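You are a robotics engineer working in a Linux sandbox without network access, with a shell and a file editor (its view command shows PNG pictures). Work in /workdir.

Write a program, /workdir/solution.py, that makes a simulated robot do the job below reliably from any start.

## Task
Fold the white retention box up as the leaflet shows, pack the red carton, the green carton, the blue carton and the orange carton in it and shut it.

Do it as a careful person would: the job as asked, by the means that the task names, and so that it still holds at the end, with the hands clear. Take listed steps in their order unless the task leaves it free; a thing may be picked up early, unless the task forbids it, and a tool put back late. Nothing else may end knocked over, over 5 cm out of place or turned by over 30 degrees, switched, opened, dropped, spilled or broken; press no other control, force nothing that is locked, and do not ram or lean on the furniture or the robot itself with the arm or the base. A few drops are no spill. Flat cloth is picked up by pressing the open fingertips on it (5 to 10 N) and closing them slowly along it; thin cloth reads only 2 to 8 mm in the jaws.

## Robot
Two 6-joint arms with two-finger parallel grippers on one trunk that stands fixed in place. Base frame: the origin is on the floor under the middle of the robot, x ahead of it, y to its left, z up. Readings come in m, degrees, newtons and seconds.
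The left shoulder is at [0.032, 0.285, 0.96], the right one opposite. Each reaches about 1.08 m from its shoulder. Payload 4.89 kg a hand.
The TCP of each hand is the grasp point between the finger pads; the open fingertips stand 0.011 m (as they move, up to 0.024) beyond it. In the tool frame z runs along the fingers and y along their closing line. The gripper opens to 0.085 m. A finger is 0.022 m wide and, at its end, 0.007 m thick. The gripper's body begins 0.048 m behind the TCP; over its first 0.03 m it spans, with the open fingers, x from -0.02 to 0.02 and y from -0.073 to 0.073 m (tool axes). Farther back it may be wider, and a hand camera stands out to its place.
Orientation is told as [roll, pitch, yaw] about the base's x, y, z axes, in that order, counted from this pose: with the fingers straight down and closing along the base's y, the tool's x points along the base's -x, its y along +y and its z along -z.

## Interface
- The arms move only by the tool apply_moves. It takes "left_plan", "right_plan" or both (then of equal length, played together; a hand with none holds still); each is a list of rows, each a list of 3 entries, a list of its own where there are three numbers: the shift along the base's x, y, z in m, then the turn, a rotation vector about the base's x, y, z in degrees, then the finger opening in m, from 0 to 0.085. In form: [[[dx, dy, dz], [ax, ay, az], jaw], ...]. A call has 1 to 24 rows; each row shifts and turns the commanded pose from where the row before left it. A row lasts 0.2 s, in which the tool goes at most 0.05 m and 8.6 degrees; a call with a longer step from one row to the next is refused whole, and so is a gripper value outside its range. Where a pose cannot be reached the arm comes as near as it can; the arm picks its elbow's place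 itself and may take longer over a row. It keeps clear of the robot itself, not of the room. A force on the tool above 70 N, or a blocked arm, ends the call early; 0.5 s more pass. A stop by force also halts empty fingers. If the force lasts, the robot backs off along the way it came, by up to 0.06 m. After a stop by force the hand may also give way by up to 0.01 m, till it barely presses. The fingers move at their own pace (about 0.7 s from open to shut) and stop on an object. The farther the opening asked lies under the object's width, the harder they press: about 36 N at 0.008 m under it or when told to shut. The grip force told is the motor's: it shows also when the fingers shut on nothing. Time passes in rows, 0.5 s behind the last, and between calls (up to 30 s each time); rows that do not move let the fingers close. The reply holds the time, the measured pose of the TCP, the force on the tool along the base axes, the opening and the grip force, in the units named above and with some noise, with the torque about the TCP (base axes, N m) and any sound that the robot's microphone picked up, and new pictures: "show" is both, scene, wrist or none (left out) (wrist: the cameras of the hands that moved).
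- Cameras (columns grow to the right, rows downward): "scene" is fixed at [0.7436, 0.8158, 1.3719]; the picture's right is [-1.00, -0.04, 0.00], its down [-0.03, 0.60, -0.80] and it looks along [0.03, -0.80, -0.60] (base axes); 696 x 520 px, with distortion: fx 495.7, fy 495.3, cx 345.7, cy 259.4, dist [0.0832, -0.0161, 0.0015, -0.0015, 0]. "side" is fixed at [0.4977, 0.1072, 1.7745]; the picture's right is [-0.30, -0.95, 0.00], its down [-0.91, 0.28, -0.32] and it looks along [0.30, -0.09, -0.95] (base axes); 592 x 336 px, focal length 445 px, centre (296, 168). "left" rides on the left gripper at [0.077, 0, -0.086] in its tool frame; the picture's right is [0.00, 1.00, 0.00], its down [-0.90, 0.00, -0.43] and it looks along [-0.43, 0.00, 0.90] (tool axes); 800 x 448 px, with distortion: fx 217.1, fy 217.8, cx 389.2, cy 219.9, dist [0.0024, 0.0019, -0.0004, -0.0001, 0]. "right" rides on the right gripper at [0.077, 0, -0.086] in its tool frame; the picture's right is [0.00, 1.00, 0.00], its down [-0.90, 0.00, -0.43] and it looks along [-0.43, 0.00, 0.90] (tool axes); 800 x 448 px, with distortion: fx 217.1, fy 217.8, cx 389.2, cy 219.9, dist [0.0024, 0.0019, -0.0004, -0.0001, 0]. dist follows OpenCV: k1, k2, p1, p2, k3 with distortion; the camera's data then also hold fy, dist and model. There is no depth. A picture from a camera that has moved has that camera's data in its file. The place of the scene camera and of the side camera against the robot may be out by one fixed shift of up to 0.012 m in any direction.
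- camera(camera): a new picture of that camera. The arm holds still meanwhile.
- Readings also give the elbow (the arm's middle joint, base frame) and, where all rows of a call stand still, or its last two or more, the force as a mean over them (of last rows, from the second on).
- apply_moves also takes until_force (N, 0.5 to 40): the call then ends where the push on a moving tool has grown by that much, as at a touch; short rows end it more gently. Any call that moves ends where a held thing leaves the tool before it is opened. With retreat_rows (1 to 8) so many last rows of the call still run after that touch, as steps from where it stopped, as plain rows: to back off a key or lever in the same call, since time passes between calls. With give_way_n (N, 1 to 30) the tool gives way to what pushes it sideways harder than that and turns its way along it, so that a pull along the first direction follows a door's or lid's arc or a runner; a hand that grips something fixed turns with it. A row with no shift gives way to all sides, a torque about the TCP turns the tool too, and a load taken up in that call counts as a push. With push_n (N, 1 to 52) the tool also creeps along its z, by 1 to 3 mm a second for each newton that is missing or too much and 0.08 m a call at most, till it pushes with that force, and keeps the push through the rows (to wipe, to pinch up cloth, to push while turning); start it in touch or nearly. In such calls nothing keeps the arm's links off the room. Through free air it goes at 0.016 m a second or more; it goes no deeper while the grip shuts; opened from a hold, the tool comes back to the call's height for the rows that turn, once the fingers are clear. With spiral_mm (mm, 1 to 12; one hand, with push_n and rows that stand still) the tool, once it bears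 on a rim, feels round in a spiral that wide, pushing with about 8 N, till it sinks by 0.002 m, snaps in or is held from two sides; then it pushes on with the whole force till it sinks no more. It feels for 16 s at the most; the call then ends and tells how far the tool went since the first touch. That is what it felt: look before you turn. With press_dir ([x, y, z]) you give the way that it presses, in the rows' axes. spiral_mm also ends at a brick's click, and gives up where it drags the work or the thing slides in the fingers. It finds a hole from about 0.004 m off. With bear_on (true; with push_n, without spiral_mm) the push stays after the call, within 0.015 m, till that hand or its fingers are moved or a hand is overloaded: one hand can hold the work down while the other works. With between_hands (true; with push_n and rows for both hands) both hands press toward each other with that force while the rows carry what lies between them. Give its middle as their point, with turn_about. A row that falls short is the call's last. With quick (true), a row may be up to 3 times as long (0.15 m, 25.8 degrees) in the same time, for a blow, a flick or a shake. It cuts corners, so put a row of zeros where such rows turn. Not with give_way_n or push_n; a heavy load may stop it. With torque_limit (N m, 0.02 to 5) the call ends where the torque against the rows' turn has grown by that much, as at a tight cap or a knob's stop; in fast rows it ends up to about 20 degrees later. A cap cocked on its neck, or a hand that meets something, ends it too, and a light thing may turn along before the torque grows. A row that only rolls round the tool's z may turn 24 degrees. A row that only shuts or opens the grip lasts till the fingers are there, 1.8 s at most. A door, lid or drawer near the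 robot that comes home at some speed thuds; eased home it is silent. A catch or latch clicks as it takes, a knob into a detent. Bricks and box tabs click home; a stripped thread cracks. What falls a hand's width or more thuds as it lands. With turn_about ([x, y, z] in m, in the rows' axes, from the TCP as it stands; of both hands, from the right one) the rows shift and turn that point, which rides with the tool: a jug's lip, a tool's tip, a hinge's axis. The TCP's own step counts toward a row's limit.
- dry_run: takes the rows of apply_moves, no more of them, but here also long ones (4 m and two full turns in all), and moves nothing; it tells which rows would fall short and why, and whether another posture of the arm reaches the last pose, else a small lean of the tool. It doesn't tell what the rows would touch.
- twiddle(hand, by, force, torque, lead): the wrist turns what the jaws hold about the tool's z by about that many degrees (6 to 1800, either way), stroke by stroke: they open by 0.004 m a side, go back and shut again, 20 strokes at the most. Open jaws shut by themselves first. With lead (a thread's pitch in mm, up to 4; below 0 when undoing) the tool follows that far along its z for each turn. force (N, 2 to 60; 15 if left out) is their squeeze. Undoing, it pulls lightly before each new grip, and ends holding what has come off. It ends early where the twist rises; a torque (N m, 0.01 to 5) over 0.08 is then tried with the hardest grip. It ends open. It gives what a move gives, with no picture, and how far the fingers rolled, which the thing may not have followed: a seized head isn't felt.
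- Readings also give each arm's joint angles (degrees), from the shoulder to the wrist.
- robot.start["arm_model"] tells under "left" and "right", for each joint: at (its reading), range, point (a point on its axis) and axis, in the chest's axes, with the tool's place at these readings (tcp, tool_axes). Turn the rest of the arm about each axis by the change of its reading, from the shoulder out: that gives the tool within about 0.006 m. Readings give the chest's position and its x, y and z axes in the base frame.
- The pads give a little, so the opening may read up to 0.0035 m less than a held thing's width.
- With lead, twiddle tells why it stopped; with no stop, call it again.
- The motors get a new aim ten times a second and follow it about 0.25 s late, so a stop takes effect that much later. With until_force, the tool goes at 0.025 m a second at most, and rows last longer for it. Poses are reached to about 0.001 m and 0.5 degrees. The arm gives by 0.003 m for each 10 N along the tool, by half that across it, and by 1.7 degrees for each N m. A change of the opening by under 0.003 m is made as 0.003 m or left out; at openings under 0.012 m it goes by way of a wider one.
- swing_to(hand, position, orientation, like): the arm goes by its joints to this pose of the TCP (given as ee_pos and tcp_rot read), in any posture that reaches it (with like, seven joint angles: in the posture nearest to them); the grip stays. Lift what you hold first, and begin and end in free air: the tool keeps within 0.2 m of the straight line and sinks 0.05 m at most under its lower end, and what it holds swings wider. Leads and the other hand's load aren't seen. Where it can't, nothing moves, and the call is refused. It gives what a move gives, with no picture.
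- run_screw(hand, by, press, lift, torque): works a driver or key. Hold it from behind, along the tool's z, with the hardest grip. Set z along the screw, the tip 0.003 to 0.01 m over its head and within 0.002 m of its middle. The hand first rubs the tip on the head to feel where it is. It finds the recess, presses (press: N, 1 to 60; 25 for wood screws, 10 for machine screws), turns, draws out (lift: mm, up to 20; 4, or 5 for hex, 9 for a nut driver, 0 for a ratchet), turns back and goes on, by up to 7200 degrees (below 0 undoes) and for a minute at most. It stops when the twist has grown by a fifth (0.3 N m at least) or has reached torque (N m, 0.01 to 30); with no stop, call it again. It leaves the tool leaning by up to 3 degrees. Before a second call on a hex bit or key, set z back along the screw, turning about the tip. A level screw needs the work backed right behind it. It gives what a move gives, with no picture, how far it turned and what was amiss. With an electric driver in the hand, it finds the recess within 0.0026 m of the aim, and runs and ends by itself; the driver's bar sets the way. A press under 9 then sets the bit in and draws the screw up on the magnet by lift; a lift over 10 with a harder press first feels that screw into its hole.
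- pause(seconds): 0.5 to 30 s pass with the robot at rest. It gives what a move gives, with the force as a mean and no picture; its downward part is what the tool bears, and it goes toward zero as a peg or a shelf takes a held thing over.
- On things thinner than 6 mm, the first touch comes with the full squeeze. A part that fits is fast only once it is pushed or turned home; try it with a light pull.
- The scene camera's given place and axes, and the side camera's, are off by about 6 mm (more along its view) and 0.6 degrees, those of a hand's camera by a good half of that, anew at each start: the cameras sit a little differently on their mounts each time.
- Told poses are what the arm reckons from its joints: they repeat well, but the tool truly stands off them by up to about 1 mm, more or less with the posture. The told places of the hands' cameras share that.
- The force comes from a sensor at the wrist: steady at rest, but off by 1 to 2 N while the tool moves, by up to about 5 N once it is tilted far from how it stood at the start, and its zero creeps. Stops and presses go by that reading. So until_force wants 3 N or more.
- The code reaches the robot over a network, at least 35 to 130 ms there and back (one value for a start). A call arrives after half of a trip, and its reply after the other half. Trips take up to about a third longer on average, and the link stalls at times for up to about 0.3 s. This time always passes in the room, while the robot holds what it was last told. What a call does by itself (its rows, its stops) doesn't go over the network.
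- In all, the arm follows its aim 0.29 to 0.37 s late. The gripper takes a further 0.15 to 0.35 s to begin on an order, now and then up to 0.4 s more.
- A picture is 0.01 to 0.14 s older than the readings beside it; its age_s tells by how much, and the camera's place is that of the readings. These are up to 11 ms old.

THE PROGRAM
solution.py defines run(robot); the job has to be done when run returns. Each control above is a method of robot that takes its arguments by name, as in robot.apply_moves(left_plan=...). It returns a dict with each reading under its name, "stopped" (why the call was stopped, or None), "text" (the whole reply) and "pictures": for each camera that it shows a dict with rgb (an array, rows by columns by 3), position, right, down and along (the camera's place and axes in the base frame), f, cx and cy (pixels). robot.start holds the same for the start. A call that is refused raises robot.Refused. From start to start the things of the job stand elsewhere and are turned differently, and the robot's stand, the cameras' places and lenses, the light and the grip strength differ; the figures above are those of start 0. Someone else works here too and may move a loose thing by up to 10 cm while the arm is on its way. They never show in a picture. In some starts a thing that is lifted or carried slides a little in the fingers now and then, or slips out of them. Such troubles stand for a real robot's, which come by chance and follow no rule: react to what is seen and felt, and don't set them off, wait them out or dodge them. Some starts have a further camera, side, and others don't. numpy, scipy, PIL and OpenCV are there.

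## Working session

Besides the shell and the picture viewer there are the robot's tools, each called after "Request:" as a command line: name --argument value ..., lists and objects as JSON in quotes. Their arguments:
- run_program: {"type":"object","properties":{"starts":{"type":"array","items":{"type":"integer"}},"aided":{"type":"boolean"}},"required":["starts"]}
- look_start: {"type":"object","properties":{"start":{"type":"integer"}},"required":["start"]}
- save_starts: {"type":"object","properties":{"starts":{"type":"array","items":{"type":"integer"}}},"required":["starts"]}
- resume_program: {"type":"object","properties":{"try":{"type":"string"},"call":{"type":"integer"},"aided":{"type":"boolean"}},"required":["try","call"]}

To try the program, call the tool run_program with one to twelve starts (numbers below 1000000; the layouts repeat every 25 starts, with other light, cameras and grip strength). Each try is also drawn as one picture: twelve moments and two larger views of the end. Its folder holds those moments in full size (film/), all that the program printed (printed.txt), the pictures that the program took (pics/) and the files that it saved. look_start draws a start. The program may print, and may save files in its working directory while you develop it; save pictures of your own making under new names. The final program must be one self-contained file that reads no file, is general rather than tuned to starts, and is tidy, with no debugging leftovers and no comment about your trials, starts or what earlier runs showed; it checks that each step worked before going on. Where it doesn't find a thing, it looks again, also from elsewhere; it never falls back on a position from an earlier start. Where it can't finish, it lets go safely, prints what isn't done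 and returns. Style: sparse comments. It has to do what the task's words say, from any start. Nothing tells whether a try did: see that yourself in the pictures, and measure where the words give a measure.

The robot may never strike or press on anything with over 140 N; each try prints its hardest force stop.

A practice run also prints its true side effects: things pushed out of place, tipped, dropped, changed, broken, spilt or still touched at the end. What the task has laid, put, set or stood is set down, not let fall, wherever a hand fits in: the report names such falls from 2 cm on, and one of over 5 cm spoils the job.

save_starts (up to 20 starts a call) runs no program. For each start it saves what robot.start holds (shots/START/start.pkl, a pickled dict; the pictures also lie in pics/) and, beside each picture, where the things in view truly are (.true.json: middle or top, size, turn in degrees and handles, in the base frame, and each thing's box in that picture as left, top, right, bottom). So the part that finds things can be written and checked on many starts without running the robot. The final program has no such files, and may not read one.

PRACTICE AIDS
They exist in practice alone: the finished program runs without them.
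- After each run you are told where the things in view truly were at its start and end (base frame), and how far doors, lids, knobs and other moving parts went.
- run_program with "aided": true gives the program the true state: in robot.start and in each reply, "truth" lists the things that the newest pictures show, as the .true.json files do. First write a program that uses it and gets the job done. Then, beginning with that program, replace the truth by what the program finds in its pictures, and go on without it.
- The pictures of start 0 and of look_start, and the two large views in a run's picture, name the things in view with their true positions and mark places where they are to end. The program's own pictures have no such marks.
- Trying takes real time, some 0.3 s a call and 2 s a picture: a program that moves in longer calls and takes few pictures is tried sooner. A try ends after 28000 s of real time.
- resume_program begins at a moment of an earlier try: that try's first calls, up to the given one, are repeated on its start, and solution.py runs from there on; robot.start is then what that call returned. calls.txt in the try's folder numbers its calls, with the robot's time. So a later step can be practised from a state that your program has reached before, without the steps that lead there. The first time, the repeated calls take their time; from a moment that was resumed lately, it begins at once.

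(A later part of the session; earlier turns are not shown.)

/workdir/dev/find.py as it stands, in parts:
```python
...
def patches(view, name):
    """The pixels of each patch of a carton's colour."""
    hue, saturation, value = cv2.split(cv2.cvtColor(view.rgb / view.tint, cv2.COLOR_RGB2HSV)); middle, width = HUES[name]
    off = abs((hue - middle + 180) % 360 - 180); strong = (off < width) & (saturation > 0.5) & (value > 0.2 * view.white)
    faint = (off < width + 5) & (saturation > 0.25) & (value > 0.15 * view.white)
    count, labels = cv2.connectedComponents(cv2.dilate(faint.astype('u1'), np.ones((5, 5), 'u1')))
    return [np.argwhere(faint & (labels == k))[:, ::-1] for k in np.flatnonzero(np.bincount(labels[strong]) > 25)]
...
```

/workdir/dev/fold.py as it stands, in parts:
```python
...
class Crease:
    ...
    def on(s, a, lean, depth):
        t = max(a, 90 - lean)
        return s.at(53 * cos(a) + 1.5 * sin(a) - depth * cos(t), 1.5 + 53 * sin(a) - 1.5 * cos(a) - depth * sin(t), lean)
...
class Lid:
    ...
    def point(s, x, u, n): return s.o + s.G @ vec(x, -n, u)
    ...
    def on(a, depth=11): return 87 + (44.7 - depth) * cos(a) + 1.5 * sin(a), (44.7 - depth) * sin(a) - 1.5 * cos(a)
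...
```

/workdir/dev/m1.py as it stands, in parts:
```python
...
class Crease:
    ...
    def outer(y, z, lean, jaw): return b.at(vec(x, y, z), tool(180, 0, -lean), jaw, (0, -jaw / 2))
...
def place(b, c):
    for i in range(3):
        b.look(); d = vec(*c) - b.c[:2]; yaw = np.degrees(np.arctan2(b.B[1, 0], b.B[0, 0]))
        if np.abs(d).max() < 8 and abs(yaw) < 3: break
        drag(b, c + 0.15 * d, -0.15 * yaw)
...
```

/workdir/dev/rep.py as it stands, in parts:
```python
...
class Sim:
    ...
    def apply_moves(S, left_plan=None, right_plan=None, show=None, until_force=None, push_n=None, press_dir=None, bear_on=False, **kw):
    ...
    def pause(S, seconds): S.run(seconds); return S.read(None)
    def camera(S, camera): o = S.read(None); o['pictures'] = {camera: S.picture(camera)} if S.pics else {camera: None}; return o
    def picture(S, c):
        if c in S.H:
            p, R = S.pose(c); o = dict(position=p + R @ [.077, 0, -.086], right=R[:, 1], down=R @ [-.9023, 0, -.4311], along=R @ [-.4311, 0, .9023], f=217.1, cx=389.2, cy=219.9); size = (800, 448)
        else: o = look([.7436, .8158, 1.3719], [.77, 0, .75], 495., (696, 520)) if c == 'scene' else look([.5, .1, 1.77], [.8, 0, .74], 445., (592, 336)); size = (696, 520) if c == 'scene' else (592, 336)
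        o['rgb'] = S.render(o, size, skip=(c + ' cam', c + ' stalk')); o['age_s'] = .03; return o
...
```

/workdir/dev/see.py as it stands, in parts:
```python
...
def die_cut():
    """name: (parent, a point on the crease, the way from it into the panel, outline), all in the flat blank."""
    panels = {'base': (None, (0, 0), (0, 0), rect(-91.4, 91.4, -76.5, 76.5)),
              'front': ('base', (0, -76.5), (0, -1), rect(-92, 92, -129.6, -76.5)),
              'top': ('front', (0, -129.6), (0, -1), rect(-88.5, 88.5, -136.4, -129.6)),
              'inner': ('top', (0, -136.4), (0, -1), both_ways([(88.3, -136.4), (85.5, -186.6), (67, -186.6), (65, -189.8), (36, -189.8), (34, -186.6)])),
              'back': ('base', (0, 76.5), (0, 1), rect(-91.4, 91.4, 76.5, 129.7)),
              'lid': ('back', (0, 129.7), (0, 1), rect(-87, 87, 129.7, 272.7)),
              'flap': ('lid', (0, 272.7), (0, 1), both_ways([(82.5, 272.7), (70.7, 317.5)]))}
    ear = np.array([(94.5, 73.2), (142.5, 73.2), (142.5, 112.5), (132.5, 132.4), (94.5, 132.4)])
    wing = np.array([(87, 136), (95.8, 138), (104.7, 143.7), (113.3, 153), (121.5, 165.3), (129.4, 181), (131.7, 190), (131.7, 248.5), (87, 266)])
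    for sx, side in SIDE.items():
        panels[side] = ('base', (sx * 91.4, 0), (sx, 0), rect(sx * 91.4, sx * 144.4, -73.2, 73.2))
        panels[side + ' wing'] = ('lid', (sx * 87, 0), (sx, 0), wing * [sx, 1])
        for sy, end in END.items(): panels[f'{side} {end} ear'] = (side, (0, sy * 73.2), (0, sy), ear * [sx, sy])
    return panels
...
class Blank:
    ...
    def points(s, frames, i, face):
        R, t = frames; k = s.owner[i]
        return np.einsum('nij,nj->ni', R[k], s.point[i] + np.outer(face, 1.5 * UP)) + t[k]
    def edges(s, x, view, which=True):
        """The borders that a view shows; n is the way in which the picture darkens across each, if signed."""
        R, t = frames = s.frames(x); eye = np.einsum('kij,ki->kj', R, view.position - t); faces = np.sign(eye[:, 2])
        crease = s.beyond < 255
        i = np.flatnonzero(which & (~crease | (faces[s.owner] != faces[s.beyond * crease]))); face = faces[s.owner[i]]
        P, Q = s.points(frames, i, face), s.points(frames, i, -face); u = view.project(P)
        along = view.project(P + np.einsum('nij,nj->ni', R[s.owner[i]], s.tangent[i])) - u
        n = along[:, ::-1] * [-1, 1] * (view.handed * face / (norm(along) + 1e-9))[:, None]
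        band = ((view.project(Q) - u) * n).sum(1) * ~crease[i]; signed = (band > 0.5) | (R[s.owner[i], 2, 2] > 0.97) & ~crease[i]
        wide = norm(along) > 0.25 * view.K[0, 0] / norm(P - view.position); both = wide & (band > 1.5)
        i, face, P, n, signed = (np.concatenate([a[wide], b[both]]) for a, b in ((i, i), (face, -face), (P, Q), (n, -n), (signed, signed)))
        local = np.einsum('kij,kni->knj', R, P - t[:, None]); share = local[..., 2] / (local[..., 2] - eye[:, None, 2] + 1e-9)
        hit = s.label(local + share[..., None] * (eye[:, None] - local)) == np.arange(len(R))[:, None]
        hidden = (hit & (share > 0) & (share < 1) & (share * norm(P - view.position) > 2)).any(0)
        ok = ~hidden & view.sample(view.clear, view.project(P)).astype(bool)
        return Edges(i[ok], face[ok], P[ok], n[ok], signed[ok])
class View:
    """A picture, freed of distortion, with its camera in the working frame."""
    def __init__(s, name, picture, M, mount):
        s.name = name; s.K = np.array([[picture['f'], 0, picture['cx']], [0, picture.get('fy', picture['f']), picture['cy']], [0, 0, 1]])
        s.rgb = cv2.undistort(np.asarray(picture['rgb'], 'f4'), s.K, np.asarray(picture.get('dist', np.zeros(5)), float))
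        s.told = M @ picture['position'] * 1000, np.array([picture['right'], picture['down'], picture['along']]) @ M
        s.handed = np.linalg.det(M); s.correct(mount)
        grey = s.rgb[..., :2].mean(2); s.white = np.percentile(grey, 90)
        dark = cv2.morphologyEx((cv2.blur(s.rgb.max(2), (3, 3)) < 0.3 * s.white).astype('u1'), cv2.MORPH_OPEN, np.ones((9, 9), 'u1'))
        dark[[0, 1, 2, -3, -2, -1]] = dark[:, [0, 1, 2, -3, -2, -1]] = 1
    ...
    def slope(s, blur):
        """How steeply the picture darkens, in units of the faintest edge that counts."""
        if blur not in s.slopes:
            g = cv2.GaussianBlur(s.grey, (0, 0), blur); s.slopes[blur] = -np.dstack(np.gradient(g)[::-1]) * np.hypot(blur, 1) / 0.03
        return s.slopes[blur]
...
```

```bash
mkdir -p /workdir/src; cd /workdir/src; cat > 1_base.py <<'E'
"""Folds a retention box from its flat blank, packs four cartons in it and shuts it.

Lengths are in mm and angles in degrees. The scene is mirrored, if need be, so that the lid lies to the left: L is
the hand on the lid's side, F the hand on the front wall's side. In the box's frame x runs from the near side wall to
the far one and y from the front wall to the lid. Card springs back, so each crease is bent well past its angle.
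"""
from collections import namedtuple
from functools import partial
from itertools import product

import cv2
import numpy as np
from scipy.optimize import least_squares
from scipy.spatial.transform import Rotation

TABLE = 740.0
L, F = 'left', 'right'
OUT = {L: 1, F: -1}
SIDE = {-1: 'near', 1: 'far'}
END = {-1: 'front', 1: 'back'}
UP = np.array([0.0, 0.0, 1.0])
FINGERS_DOWN = np.diag([-1.0, 1.0, -1.0])

Pose = namedtuple('Pose', 'p R jaw')


class Halt(Exception):
    """The job cannot go on."""


class Blocked(Halt):
    """A move fell short."""


class Slipped(Halt):
    """A carton left the fingers."""


# Geometry

def sin(a):
    return np.sin(np.radians(a))


def cos(a):
    return np.cos(np.radians(a))


def vec(*v):
    return np.array(v, float)


def norm(v):
    return np.linalg.norm(v, axis=-1)


def heading(v):
    return np.degrees(np.arctan2(v[1], v[0]))


def turn(*v):
    return Rotation.from_rotvec(np.radians(v)).as_matrix()


def between(a, b):
    """The shift and the rotation vector that lead from one pose to another."""
    return b.p - a.p, np.degrees(Rotation.from_matrix(b.R @ a.R.T).as_rotvec())


def graded(n, *keys):
    """n rows of figures that pass through the keys, evenly spaced in the first figure."""
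    keys = np.array(keys, float)
    first = np.linspace(keys[0, 0], keys[-1, 0], n)
    return np.stack([np.interp(first, keys[:, 0], column) for column in keys.T], 1)


def chain(pose, n, *keys):
    """n poses from each key to the next."""
    return [pose(*k) for a, b in zip(keys, keys[1:]) for k in np.linspace(a, b, n + 1)[1:]]


def tool(camera=180, lean_x=0, lean_y=0):
    """Fingers down, the camera on the side of that heading, the wrist leaning toward x and y."""
    return turn(-lean_y, lean_x, 0) @ turn(0, 0, camera - 180) @ FINGERS_DOWN


def finger_length(jaw):
    """How far the fingertips stand beyond the TCP."""
    return 11 + 57.2 * (np.sqrt(1 - ((jaw / 2 - 5) / 57.2) ** 2) - 0.755)


def tip_at(p, R, jaw=0, corner=(0, 0)):
    return Pose(p - R @ [*corner, finger_length(jaw)], R, jaw)


def posture(hand, pose):
    """How far the arm stretches for a pose, and the roll of its last joint."""
    flip = np.diag([1.0, OUT[hand], 1.0])
    R = flip @ pose.R @ flip
    wrist = flip @ pose.p - 242 * R[:, 2] - [60, 420, 960]
    plane = turn(0, 0, -heading(wrist) - np.degrees(np.arcsin(min(1, 134 / norm(wrist[:2])))))
    wrist, R = plane @ wrist, plane @ R @ FINGERS_DOWN
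    pitch = heading(R[[2, 0], 2])
    return np.hypot(wrist[0] - 100 * cos(pitch), wrist[2] + 100 * sin(pitch)), heading(R[1, [1, 0]])


def reachable(hand, *poses):
    return all(stretch < 800 and abs(roll) < 160 for stretch, roll in (posture(hand, p) for p in poses))


E
cat > 2_see.py <<'E'
# Seeing

def rectangle(x0, x1, y0, y1):
    return [(x0, y0), (x1, y0), (x1, y1), (x0, y1)]


def symmetric(*half):
    return [*half] + [(-x, y) for x, y in half[::-1]]


Panel = namedtuple('Panel', 'parent crease outward outline')
Edges = namedtuple('Edges', 'index face points normals signed')


def die_cut():
    inner = symmetric((88.3, -136.4), (85.5, -186.6), (67, -186.6), (65, -189.8), (36, -189.8), (34, -186.6))
    ear = np.array([(94.5, 73.2), (142.5, 73.2), (142.5, 112.5), (132.5, 132.4), (94.5, 132.4)])
    wing = np.array([(87, 136), (95.8, 138), (104.7, 143.7), (113.3, 153), (121.5, 165.3), (129.4, 181),
                     (131.7, 190), (131.7, 248.5), (87, 266)])
    panels = {
        'base': Panel(None, None, None, rectangle(-91.4, 91.4, -76.5, 76.5)),
        'front': Panel('base', (0, -76.5), (0, -1), rectangle(-92, 92, -129.6, -76.5)),
        'top': Panel('front', (0, -129.6), (0, -1), rectangle(-88.5, 88.5, -136.4, -129.6)),
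        'inner': Panel('top', (0, -136.4), (0, -1), inner),
        'back': Panel('base', (0, 76.5), (0, 1), rectangle(-91.4, 91.4, 76.5, 129.7)),
        'lid': Panel('back', (0, 129.7), (0, 1), rectangle(-87, 87, 129.7, 272.7)),
        'flap': Panel('lid', (0, 272.7), (0, 1), symmetric((82.5, 272.7), (70.7, 317.5))),
    }
    for sx, side in SIDE.items():
        panels[side] = Panel('base', (sx * 91.4, 0), (sx, 0), rectangle(sx * 91.4, sx * 144.4, -73.2, 73.2))
        panels[f'{side} wing'] = Panel('lid', (sx * 87, 0), (sx, 0), wing * [sx, 1])
        for sy, end in END.items():
            panels[f'{side} {end} ear'] = Panel(side, (0, sy * 73.2), (0, sy), ear * [sx, sy])
    return panels


class Blank:
    """The jointed card. Its state is x, y, yaw and then the angle of each crease."""

    def __init__(self):
        self.panels = die_cut()
        self.names = list(self.panels)
        self.slot = {name: 3 + i for i, name in enumerate(self.names[1:])}
        self.map = np.full((1300, 1300), 255, np.uint8)
        samples = []
        for k, panel in enumerate(self.panels.values()):
            outline = np.array(panel.outline, float)
            if cv2.contourArea(outline.astype('f4'), True) < 0:
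                outline = outline[::-1]
            cv2.fillPoly(self.map, [np.round(2 * outline + 650).astype('i4')], k)
            for a, side in zip(outline, np.roll(outline, -1, 0) - outline):
                n = int(norm(side) / 4)
                samples += [(k, *a + side * (i + 0.5) / n, 0, *side / norm(side), 0) for i in range(n)]
        samples = np.array(samples)
        self.owner, self.point, self.tangent = samples[:, 0].astype(int), samples[:, 1:4], samples[:, 4:]
        self.neighbour = self.label(self.point + 1.2 * np.cross(self.tangent, UP))

    def label(self, q):
        i = np.clip(2 * q[..., :2] + 650.5, 0, 1299).astype(int)
        return self.map[i[..., 1], i[..., 0]]

    def branch(self, names):
        """Which outline samples move with these creases."""
        names = list(names)
        for name, panel in self.panels.items():
            if panel.parent in names:
                names.append(name)
        return np.isin(self.owner, [self.names.index(name) for name in names])

    def frames(self, state):
        hinged = list(self.panels.values())[1:]
        axes = np.array([(p.outward[1], -p.outward[0], 0) for p in hinged])
        R, t = [turn(0, 0, state[2])], [vec(state[0], state[1], TABLE + 1.5)]
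        for panel, bend in zip(hinged, Rotation.from_rotvec(axes * np.radians(state[3:, None])).as_matrix()):
            k = self.names.index(panel.parent)
            R.append(R[k] @ bend)
            t.append(t[k] + (R[k] - R[-1]) @ vec(*panel.crease, 0))
        return np.array(R), np.array(t)

    def points(self, frames, index, face):
        R, t = (a[self.owner[index]] for a in frames)
        return np.einsum('nij,nj->ni', R, self.point[index] + np.outer(face, 1.5 * UP)) + t

    def edges(self, state, view, which=True):
        """The borders that a view shows. Where signed, the picture darkens along the normal."""
        R, t = frames = self.frames(state)
        eye = np.einsum('kij,ki->kj', R, view.position - t)
        faces, cut = np.sign(eye[:, 2]), self.neighbour == 255
        index = np.flatnonzero(which & (cut | (faces[self.owner] != faces[self.neighbour * ~cut])))
        axes, face, cut = R[self.owner[index]], faces[self.owner[index]], cut[index]
        shown, reverse = self.points(frames, index, face), self.points(frames, index, -face)
        u = view.project(shown)
        along = view.project(shown + np.einsum('nij,nj->ni', axes, self.tangent[index])) - u
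        normals = along[:, ::-1] * [-1, 1] * (view.handed * face / (norm(along) + 1e-9))[:, None]
        # A cut edge shows as a dark band with a border on either side.
        band = ((view.project(reverse) - u) * normals).sum(1) * cut
        signed = (band > 0.5) | cut & (axes[:, 2, 2] > 0.97)
        keep = norm(along) > 0.25 * view.K[0, 0] / norm(shown - view.position)
        pairs = (index, index), (face, -face), (shown, reverse), (normals, -normals), (signed, signed)
        edges = Edges(*(np.concatenate([a[keep], b[keep & (band > 1.5)]]) for a, b in pairs))
        local = np.einsum('kij,kni->knj', R, edges.points - t[:, None])
        share = local[..., 2] / (local[..., 2] - eye[:, None, 2] + 1e-9)
        crossed = self.label(local + share[..., None] * (eye[:, None] - local)) == np.arange(len(R))[:, None]
        hidden = (crossed & (share < 1) & (share * norm(edges.points - view.position) > 2)).any(0)
        keep = ~hidden & view.sample(view.clear, view.project(edges.points))
        return Edges(*(a[keep] for a in edges))


BLANK = Blank()


class View:
    """A picture, freed of distortion, with its camera in the working frame."""

    def __init__(self, name, picture, mirror, mount):
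        self.name, self.handed, self.slopes = name, np.linalg.det(mirror), {}
        self.K = np.array([[picture['f'], 0, picture['cx']], [0, picture.get('fy', picture['f']), picture['cy']], UP])
        self.rgb = cv2.undistort(np.asarray(picture['rgb'], 'f4'), self.K, vec(*picture.get('dist', np.zeros(5))))
        self.told_position = mirror @ picture['position'] * 1000
        self.told_axes = np.array([picture['right'], picture['down'], picture['along']]) @ mirror
        self.correct(mount)
        grey = self.rgb[..., :2].mean(2)
        self.white = np.percentile(grey, 90)
        self.grey = grey / self.white
        dark = (cv2.blur(self.rgb.max(2), (3, 3)) < 0.3 * self.white).astype('u1')
        robot = np.pad(cv2.morphologyEx(dark, cv2.MORPH_OPEN, np.ones((9, 9), 'u1'))[3:-3, 3:-3], 3, constant_values=1)
        self.clear = cv2.dilate(robot, np.ones((11, 11), 'u1')) == 0
        self.tint = np.median((self.rgb + 1)[self.clear] / (grey + 1)[self.clear, None], axis=0)

    def correct(self, mount):
        self.position = self.told_position + mount[:3] @ self.told_axes
        self.axes = turn(*mount[3:]) @ self.told_axes

    def project(self, points):
        q = (points - self.position) @ (self.K @ self.axes).T
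        return q[..., :2] / np.maximum(q[..., 2:], 1e-3)

    def ground(self, u, z):
        ray = np.linalg.solve(self.K @ self.axes, [*u, 1])
        return self.position + ray * (z - self.position[2]) / min(ray[2], -1e-6)

    @staticmethod
    def sample(image, u):
        rows, columns = image.shape[:2]
        return image[np.clip(u[..., 1] + 0.5, 0, rows - 1).astype(int),
                     np.clip(u[..., 0] + 0.5, 0, columns - 1).astype(int)]

    def slope(self, blur):
        """How steeply the picture darkens, in units of the faintest edge that counts."""
        if blur not in self.slopes:
            smooth = cv2.GaussianBlur(self.grey, (0, 0), blur)
            self.slopes[blur] = np.dstack(np.gradient(smooth)[::-1]) * float(-np.hypot(blur, 1) / 0.03)
        return self.slopes[blur]

    def agreement(self, edges, blur, shift=0):
        u = self.project(edges.points + shift)
        slope = self.sample(self.slope(blur), u)
        across = (slope * edges.normals).sum(-1)
        across = np.where(edges.signed, across, abs(across))
        score = np.clip(across / 1.5, 0, 1) * (across / (norm(slope) + 1e-6)) ** 4 - 0.3
        return (score * self.sample(self.clear, u)).sum(-1)

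    def match(self, edges, reach):
        """Whether each border is found within reach along its normal, and where."""
        if not len(edges.index):
            return np.zeros(0, bool), np.zeros((0, 2))
        u, normals, offsets = self.project(edges.points), edges.normals, np.arange(-reach - 0.5, reach + 0.6, 0.5)
        line = (u[:, None] + offsets[:, None] * normals[:, None]).astype('f4')
        slope = cv2.remap(self.slope(0.8), line[..., 0], line[..., 1], cv2.INTER_CUBIC)
        across = (slope * normals[:, None]).sum(2)
        across = np.where(edges.signed[:, None], across, abs(across))
        inner = across[:, 1:-1]
        peak = (inner > 1) & (inner >= across[:, 2:]) & (inner > across[:, :-2])
        peak &= ((across > 0.8 * norm(slope)) & self.sample(self.clear, line))[:, 1:-1]
        rows, best = np.arange(len(u)), np.where(peak, inner.clip(0, 3) - 2 * abs(offsets[1:-1]) / reach, -9).argmax(1)
        a, b, c = (across[rows, best + k] for k in range(3))
        offset = offsets[best + 1] + 0.25 * (a - c) / np.minimum(a - 2 * b + c, -1e-6)
        return peak[rows, best], u + normals * offset[:, None]


def support(state, views, which=True):
    """The share of the expected borders that the pictures bear out."""
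    found = np.concatenate([view.match(BLANK.edges(state, view, which), 1.5)[0] for view in views])
    return found.sum() / (len(found) + 20)


def refine(state, views, creases=0.0, which=True, reaches=(8, 6, 4, 3, 2), mounts=None):
    """Fits the state, and the mounts if given, to the pictures; creases is how far each angle may be off."""
    n, mounts = len(state), mounts or {}

    def misses(z, matches):
        for view in views:
            if view.name in mounts:
                view.correct(z[n:].reshape(-1, 6)[list(mounts).index(view.name)])
        frames = BLANK.frames(z[:n])
        return np.concatenate([((view.project(BLANK.points(frames, e.index, e.face)) - u) * e.normals).sum(1)[found]
                               for view, e, found, u in matches])

    z = prior = np.concatenate([state, *mounts.values()])
    spread = np.r_[10, 10, 3, np.zeros(n - 3) + creases, np.tile([3, 3, 3, 0.4, 0.4, 0.4], len(mounts))]
    free, belief = np.eye(len(z))[spread > 0], np.diag(spread[spread > 0] ** -2.0)
    for reach in reaches:
        expected = [BLANK.edges(z[:n], view, which) for view in views]
        matches = [(view, e, *view.match(e, reach)) for view, e in zip(views, expected)]
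        miss = misses(z, matches)
        J = np.transpose([misses(z + 0.01 * step, matches) - miss for step in free]) / 0.01
        change = np.zeros(len(free))
        for _ in range(6):
            weighted = J.T * 0.5 / (1 + ((miss + J @ change) / (0.25 * reach)) ** 2)
            change = -np.linalg.solve(weighted @ J + belief, weighted @ miss + belief @ free @ (z - prior))
        z = z + change @ free
        misses(z, matches)
    mounts.update(zip(list(mounts), z[n:].reshape(-1, 6)))
    return z[:n]


def locate(state, views, span, yaws, step, which=True):
    """Searches a grid of places around the state for the card as it is folded."""
    grid = np.array(list(product(*[np.arange(-r, r + 1, step) for r in span], [0.0])))
    places = []
    for yaw in yaws:
        trial, score = state.copy(), 0
        trial[2] += yaw
        for view in views:
            edges = BLANK.edges(trial, view, which)
            k = max(1, len(edges.index) // 90)
            score += k * view.agreement(Edges(*(a[::k] for a in edges)), 0.35 * step, grid[:, None])
        trial[:2] += grid[score.argmax(), :2]
        places.append((score.max(), trial))
    places.sort(key=lambda place: -place[0])
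    return max((refine(trial, views, which=which) for _, trial in places[:5]), key=lambda s: support(s, views, which))


def scan(state, views, names, which):
    """Tries the angles of one crease, or of two at once."""
    slots = [BLANK.slot[name] for name in names]
    span, step = (150, 1.5) if len(names) == 1 else (45, 2.5)
    least = -50 if names[0].endswith('ear') else -5
    trials = []
    for angles in product(*[np.arange(max(a - span, least), min(a + span, 115), step) for a in state[slots]]):
        trials.append(state.copy())
        trials[-1][slots] = angles
    return max(trials, key=lambda s: sum(view.agreement(BLANK.edges(s, view, which), 1.2) for view in views)
               - 0.05 * abs(s - state).sum())


def track(state, views, bent):
    """The card's new state, or None; bent names the creases whose angles are in doubt."""
    steady = ~BLANK.branch(bent)
    fit = refine(state, views, which=steady)
    for span, yaws, step in ((16, range(-6, 7, 2), 4), (120, range(-32, 33, 4), 8)):
        if support(fit, views, steady) < 0.62:
            fit = max(fit, locate(state, views, (span, span), yaws, step, steady),
                      key=lambda s: support(s, views, steady))
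    if support(fit, views, steady) < 0.45:
        return None
    waiting = [name for name in BLANK.names if name in bent]
    while waiting:
        names = waiting[:2] if waiting[:2] in (['front', 'top'], ['back', 'lid']) else waiting[:1]
        waiting = waiting[len(names):]
        fit = scan(fit, views, names, BLANK.branch(names) & ~BLANK.branch(waiting))
    return refine(fit, views, [4 if name in bent else 0.3 for name in BLANK.slot], reaches=(4, 3, 2))


def table_edge(view):
    """Where the table's front edge lies in x, or None."""
    x, y = np.meshgrid(np.arange(480, 720.0), view.position[1] + np.arange(-300, 301, 6), indexing='ij')
    u = view.project(np.dstack([x, y, np.full_like(x, TABLE)]))
    strip = np.where(view.sample(view.clear, u)[..., None], view.sample(view.rgb, u), np.nan)
    steps = norm(np.ma.median(np.ma.masked_invalid(strip[6:] - strip[:-6]), axis=1).filled(0))
    steps *= np.isfinite(strip[6:] + strip[:-6])[..., 0].mean(1) > 0.5
    weights = np.maximum(steps - steps.max() / 2, 0) * (abs(np.arange(len(steps)) - steps.argmax()) < 8)
    return np.average(x[3:-3, 0], weights=weights) if steps.max() > 8 else None


HUES = {'red': (358, 11), 'green': (143, 30), 'blue': (230, 18), 'orange': (24, 11)}
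STANCES = [(vec(66, 36, 21), 0), (vec(66, 21, 36), 0.7), (vec(36, 21, 66), 0.7)]
CORNERS = np.array(list(product((-0.5, 0.5), repeat=3)))
FAN = np.array([cos(np.arange(0, 360, 15)), sin(np.arange(0, 360, 15))])


class Carton(namedtuple('Carton', 'p yaw size misfit')):
    def corners(self):
        return self.p + CORNERS * self.size @ turn(0, 0, -self.yaw)

    def distance(self, points):
        outside = abs((points - self.p) @ turn(0, 0, self.yaw)) - self.size / 2
        return norm(np.maximum(outside[:, :2], 0)).min()


def patches(view, colour):
    """The pixels of each patch of a carton's colour."""
    hue, saturation, value = cv2.split(cv2.cvtColor(view.rgb / view.tint, cv2.COLOR_RGB2HSV))
    middle, width = HUES[colour]
    off = abs((hue - middle + 180) % 360 - 180)
    strong = (off < width) & (saturation > 0.5) & (value > 0.2 * view.white)
    faint = (off < width + 5) & (saturation > 0.25) & (value > 0.15 * view.white)
    _, labels = cv2.connectedComponents(cv2.dilate(faint.astype('u1'), np.ones((5, 5), 'u1')))
    return [np.argwhere(faint & (labels == k))[:, ::-1] for k in np.flatnonzero(np.bincount(labels[strong]) > 25)]


def fit_carton(view, pixels, size, doubt):
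    """The block on the table whose outline best wraps the pixels."""
    reach = (pixels @ FAN).max(0)
    x, y, z = middle = view.ground(pixels.mean(0), TABLE + size[2] / 2)
    scale = abs((middle - view.position) @ view.axes[2]) / view.K[0, 0]

    def gaps(q):
        return (view.project(Carton(vec(q[0], q[1], z), q[2], size, 0).corners()) @ FAN).max(0) - reach

    fit = least_squares(gaps, min(([x, y, a] for a in range(0, 180, 12)), key=lambda q: np.var(gaps(q))), max_nfev=12)
    return Carton(vec(*fit.x[:2], z), fit.x[2], size, scale * (np.sqrt(np.mean(fit.fun ** 2)) + doubt))


def find_carton(views, colour, edge):
    fits = []
    for view in views:
        for pixels in patches(view, colour):
            x, y, _ = view.ground(pixels.mean(0), TABLE + 10)
            if edge - 20 < x < edge + 650 and abs(y) < 640:
                fits += [fit_carton(view, pixels, *stance) for stance in STANCES]
    return min((fit for fit in fits if fit.misfit < 8), key=lambda fit: fit.misfit, default=None)


E
cat > 3_bot.py <<'E'
# The robot

class Bot:
    """Both arms and what is known of the scene, in the working frame."""

    def __init__(self, robot):
        self.robot, self.reading, self.heard = robot, robot.start, ''
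        self.mounts = {name: np.zeros(6) for name in (L, F)}
        self.state, self.bent, self.cartons, self.edge = np.zeros(3 + len(BLANK.slot)), set(), {}, None
        self.face(1)

    def face(self, side):
        self.side, self.mirror = side, np.diag([1.0, side, 1.0])
        self.real = {L: L, F: F} if side > 0 else {L: F, F: L}
        self.jaw = {h: min(85, self.width(h)) for h in (L, F)}

    def note(self, reply):
        self.reading = reply
        self.heard += str(reply.get('heard', ''))
        return reply

    def width(self, hand):
        return self.reading[self.real[hand] + '_width'] * 1000

    def pose(self, hand):
        name = self.real[hand]
        R = Rotation.from_euler('xyz', self.reading[name + '_tcp_rot'], degrees=True).as_matrix() @ FINGERS_DOWN
        return Pose(self.mirror @ self.reading[name + '_ee_pos'] * 1000, self.mirror @ R @ self.mirror, self.jaw[hand])

    @property
    def origin(self):
        return vec(*self.state[:2], TABLE)

    @property
    def axes(self):
        return turn(0, 0, self.state[2])

    def angle(self, name):
        return self.state[BLANK.slot[name]]

    def local(self, p):
        return (p - self.origin) @ self.axes

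    def tip(self, hand):
        p, R, _ = self.pose(hand)
        return self.local(p + R[:, 2] * finger_length(self.width(hand)))

    def at(self, p, R, jaw=0, corner=(0, 0)):
        """The pose that puts the fingertips, or a corner of them, at a point of the box's frame."""
        return tip_at(self.origin + self.axes @ p, self.axes @ R, jaw, corner)

    def touching(self, p, normal, R):
        return self.at(p + normal * (abs(normal @ R[:, :2]) @ [11, 7]), R)

    def shifted(self, pose, shift):
        return pose._replace(p=pose.p + self.axes @ shift)

    def by(self, hand, shift=(0, 0, 0), jaw=None):
        pose = self.shifted(self.pose(hand), shift)
        return pose if jaw is None else pose._replace(jaw=jaw)

    def risen(self, hand, height):
        return self.by(hand, UP * max(0, height - self.tip(hand)[2]))

    def via(self, hand, goal):
        """The way to a pose, with a pose between where the last joint has to go the long way round."""
        here = self.pose(hand)
        roll = posture(hand, goal)[1] - posture(hand, here)[1]
        halfway = Pose((here.p + goal.p) / 2, here.R @ turn(0, 0, -OUT[hand] * roll / 2), goal.jaw)
        return [halfway, goal] if abs(roll) > 130 else [goal]

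    def stages(self, paths, step, twist):
        """The paths in short, simultaneous stages."""
        here, stages = {h: self.pose(h) for h in paths}, []
        for i in range(max(map(len, paths.values()))):
            goal = {h: path[min(i, len(path) - 1)] for h, path in paths.items()}
            moves = {h: between(here[h], goal[h]) for h in paths}
            n = max(1, *(np.ceil(max(norm(d) / step, norm(w) / twist) - 1e-6) for d, w in moves.values()))
            stages += [{h: Pose(here[h].p + d * t, turn(*w * t) @ here[h].R, goal[h].jaw) for h, (d, w) in moves.items()}
                       for t in np.arange(1, n + 1) / n]
            here = goal
        return stages

    def plans(self, stages):
        """The rows of one call, and how many of the stages they cover."""
        here, rows, done = {h: self.pose(h) for h in stages[0]}, [], 0
        while done < len(stages) and len(rows) < 24:
            moves = {h: between(here[h], goal) for h, goal in stages[done].items()}
            n = max(1, *(max(norm(d) / 49, norm(w) / 8.55) for d, w in moves.values()))
            rows.append({})
            for h, (d, w) in moves.items():
                self.jaw[h] = stages[done][h].jaw
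                here[h] = Pose(here[h].p + d / n, turn(*w / n) @ here[h].R, self.jaw[h])
                rows[-1][h] = [(self.mirror @ d / n / 1000).round(7).tolist(),
                               (self.side * self.mirror @ w / n).round(4).tolist(), float(self.jaw[h]) / 1000]
            done += n == 1
        return {self.real[h] + '_plan': [row[h] for row in rows] for h in here}, done

    def go(self, paths, step=45, twist=8.4, still=0, holding=False, **options):
        """Moves each hand through its poses; False if a touch that was asked for ends the move."""
        stages = self.stages(paths, step, twist)
        stages += stages[-1:] * still
        while stages:
            plans, done = self.plans(stages)
            reply = self.note(self.robot.apply_moves(**plans, **options))
            stopped = reply['stopped'] or ''
            if 'left the tool' in stopped:
                if holding:
                    raise Slipped('a carton slipped out of the fingers')
                done = int(stopped.split('row')[1].split()[0]) - 1
            elif 'as much' in stopped:
                return False
            elif stopped or any('reach' in key for key in reply):
                raise Blocked(stopped or 'a pose is out of reach')
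            stages = stages[done:]
        return True

    def move(self, hand, *poses, **options):
        return self.go({hand: poses}, **options)

    def feel(self, hand, *poses, force=10, step=5):
        """Goes slowly where nothing should be in the way."""
        if not self.move(hand, *poses, step=step, until_force=force):
            raise Blocked('something is in the way of the fingers')

    def press(self, hand, force, still=3, **options):
        self.move(hand, self.by(hand), still=still, push_n=force, press_dir=[0, 0, -1], **options)

    def dwell(self, seconds):
        self.note(self.robot.pause(seconds=seconds))

    def rest(self, *hands, lean=0, y=330):
        self.go({h: [self.risen(h, 130)] for h in hands})
        self.go({h: self.via(h, Pose(vec(720, OUT[h] * y, TABLE + 270), tool(180, -lean), 0)) for h in hands}, still=2)

    def shoot(self, *cameras):
        names = [self.real.get(camera, camera) for camera in cameras]
        pictures = {name: self.robot.camera(camera=name)['pictures'][name] for name in names}
        return {name: picture for name, picture in pictures.items()}

    def views(self, pictures):
        return [View(name, picture, self.mirror, self.mounts.get(name, np.zeros(6))) for name, picture in pictures.items()]

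    def expect(self, angles):
        """Notes where creases should now rest; the next look measures them."""
        for name, angle in angles.items():
            self.state[BLANK.slot[name]] = angle
        self.bent |= set(angles)

    def look(self, *hands):
        """Finds the box again in the pictures of these hands."""
        views = self.views(self.shoot(*hands))
        state = track(self.state, views, self.bent)
        if state is None:
            raise Blocked('the box is not in sight')
        self.state, self.bent = state, set()
        return views


E
```

```text
(no output)
```

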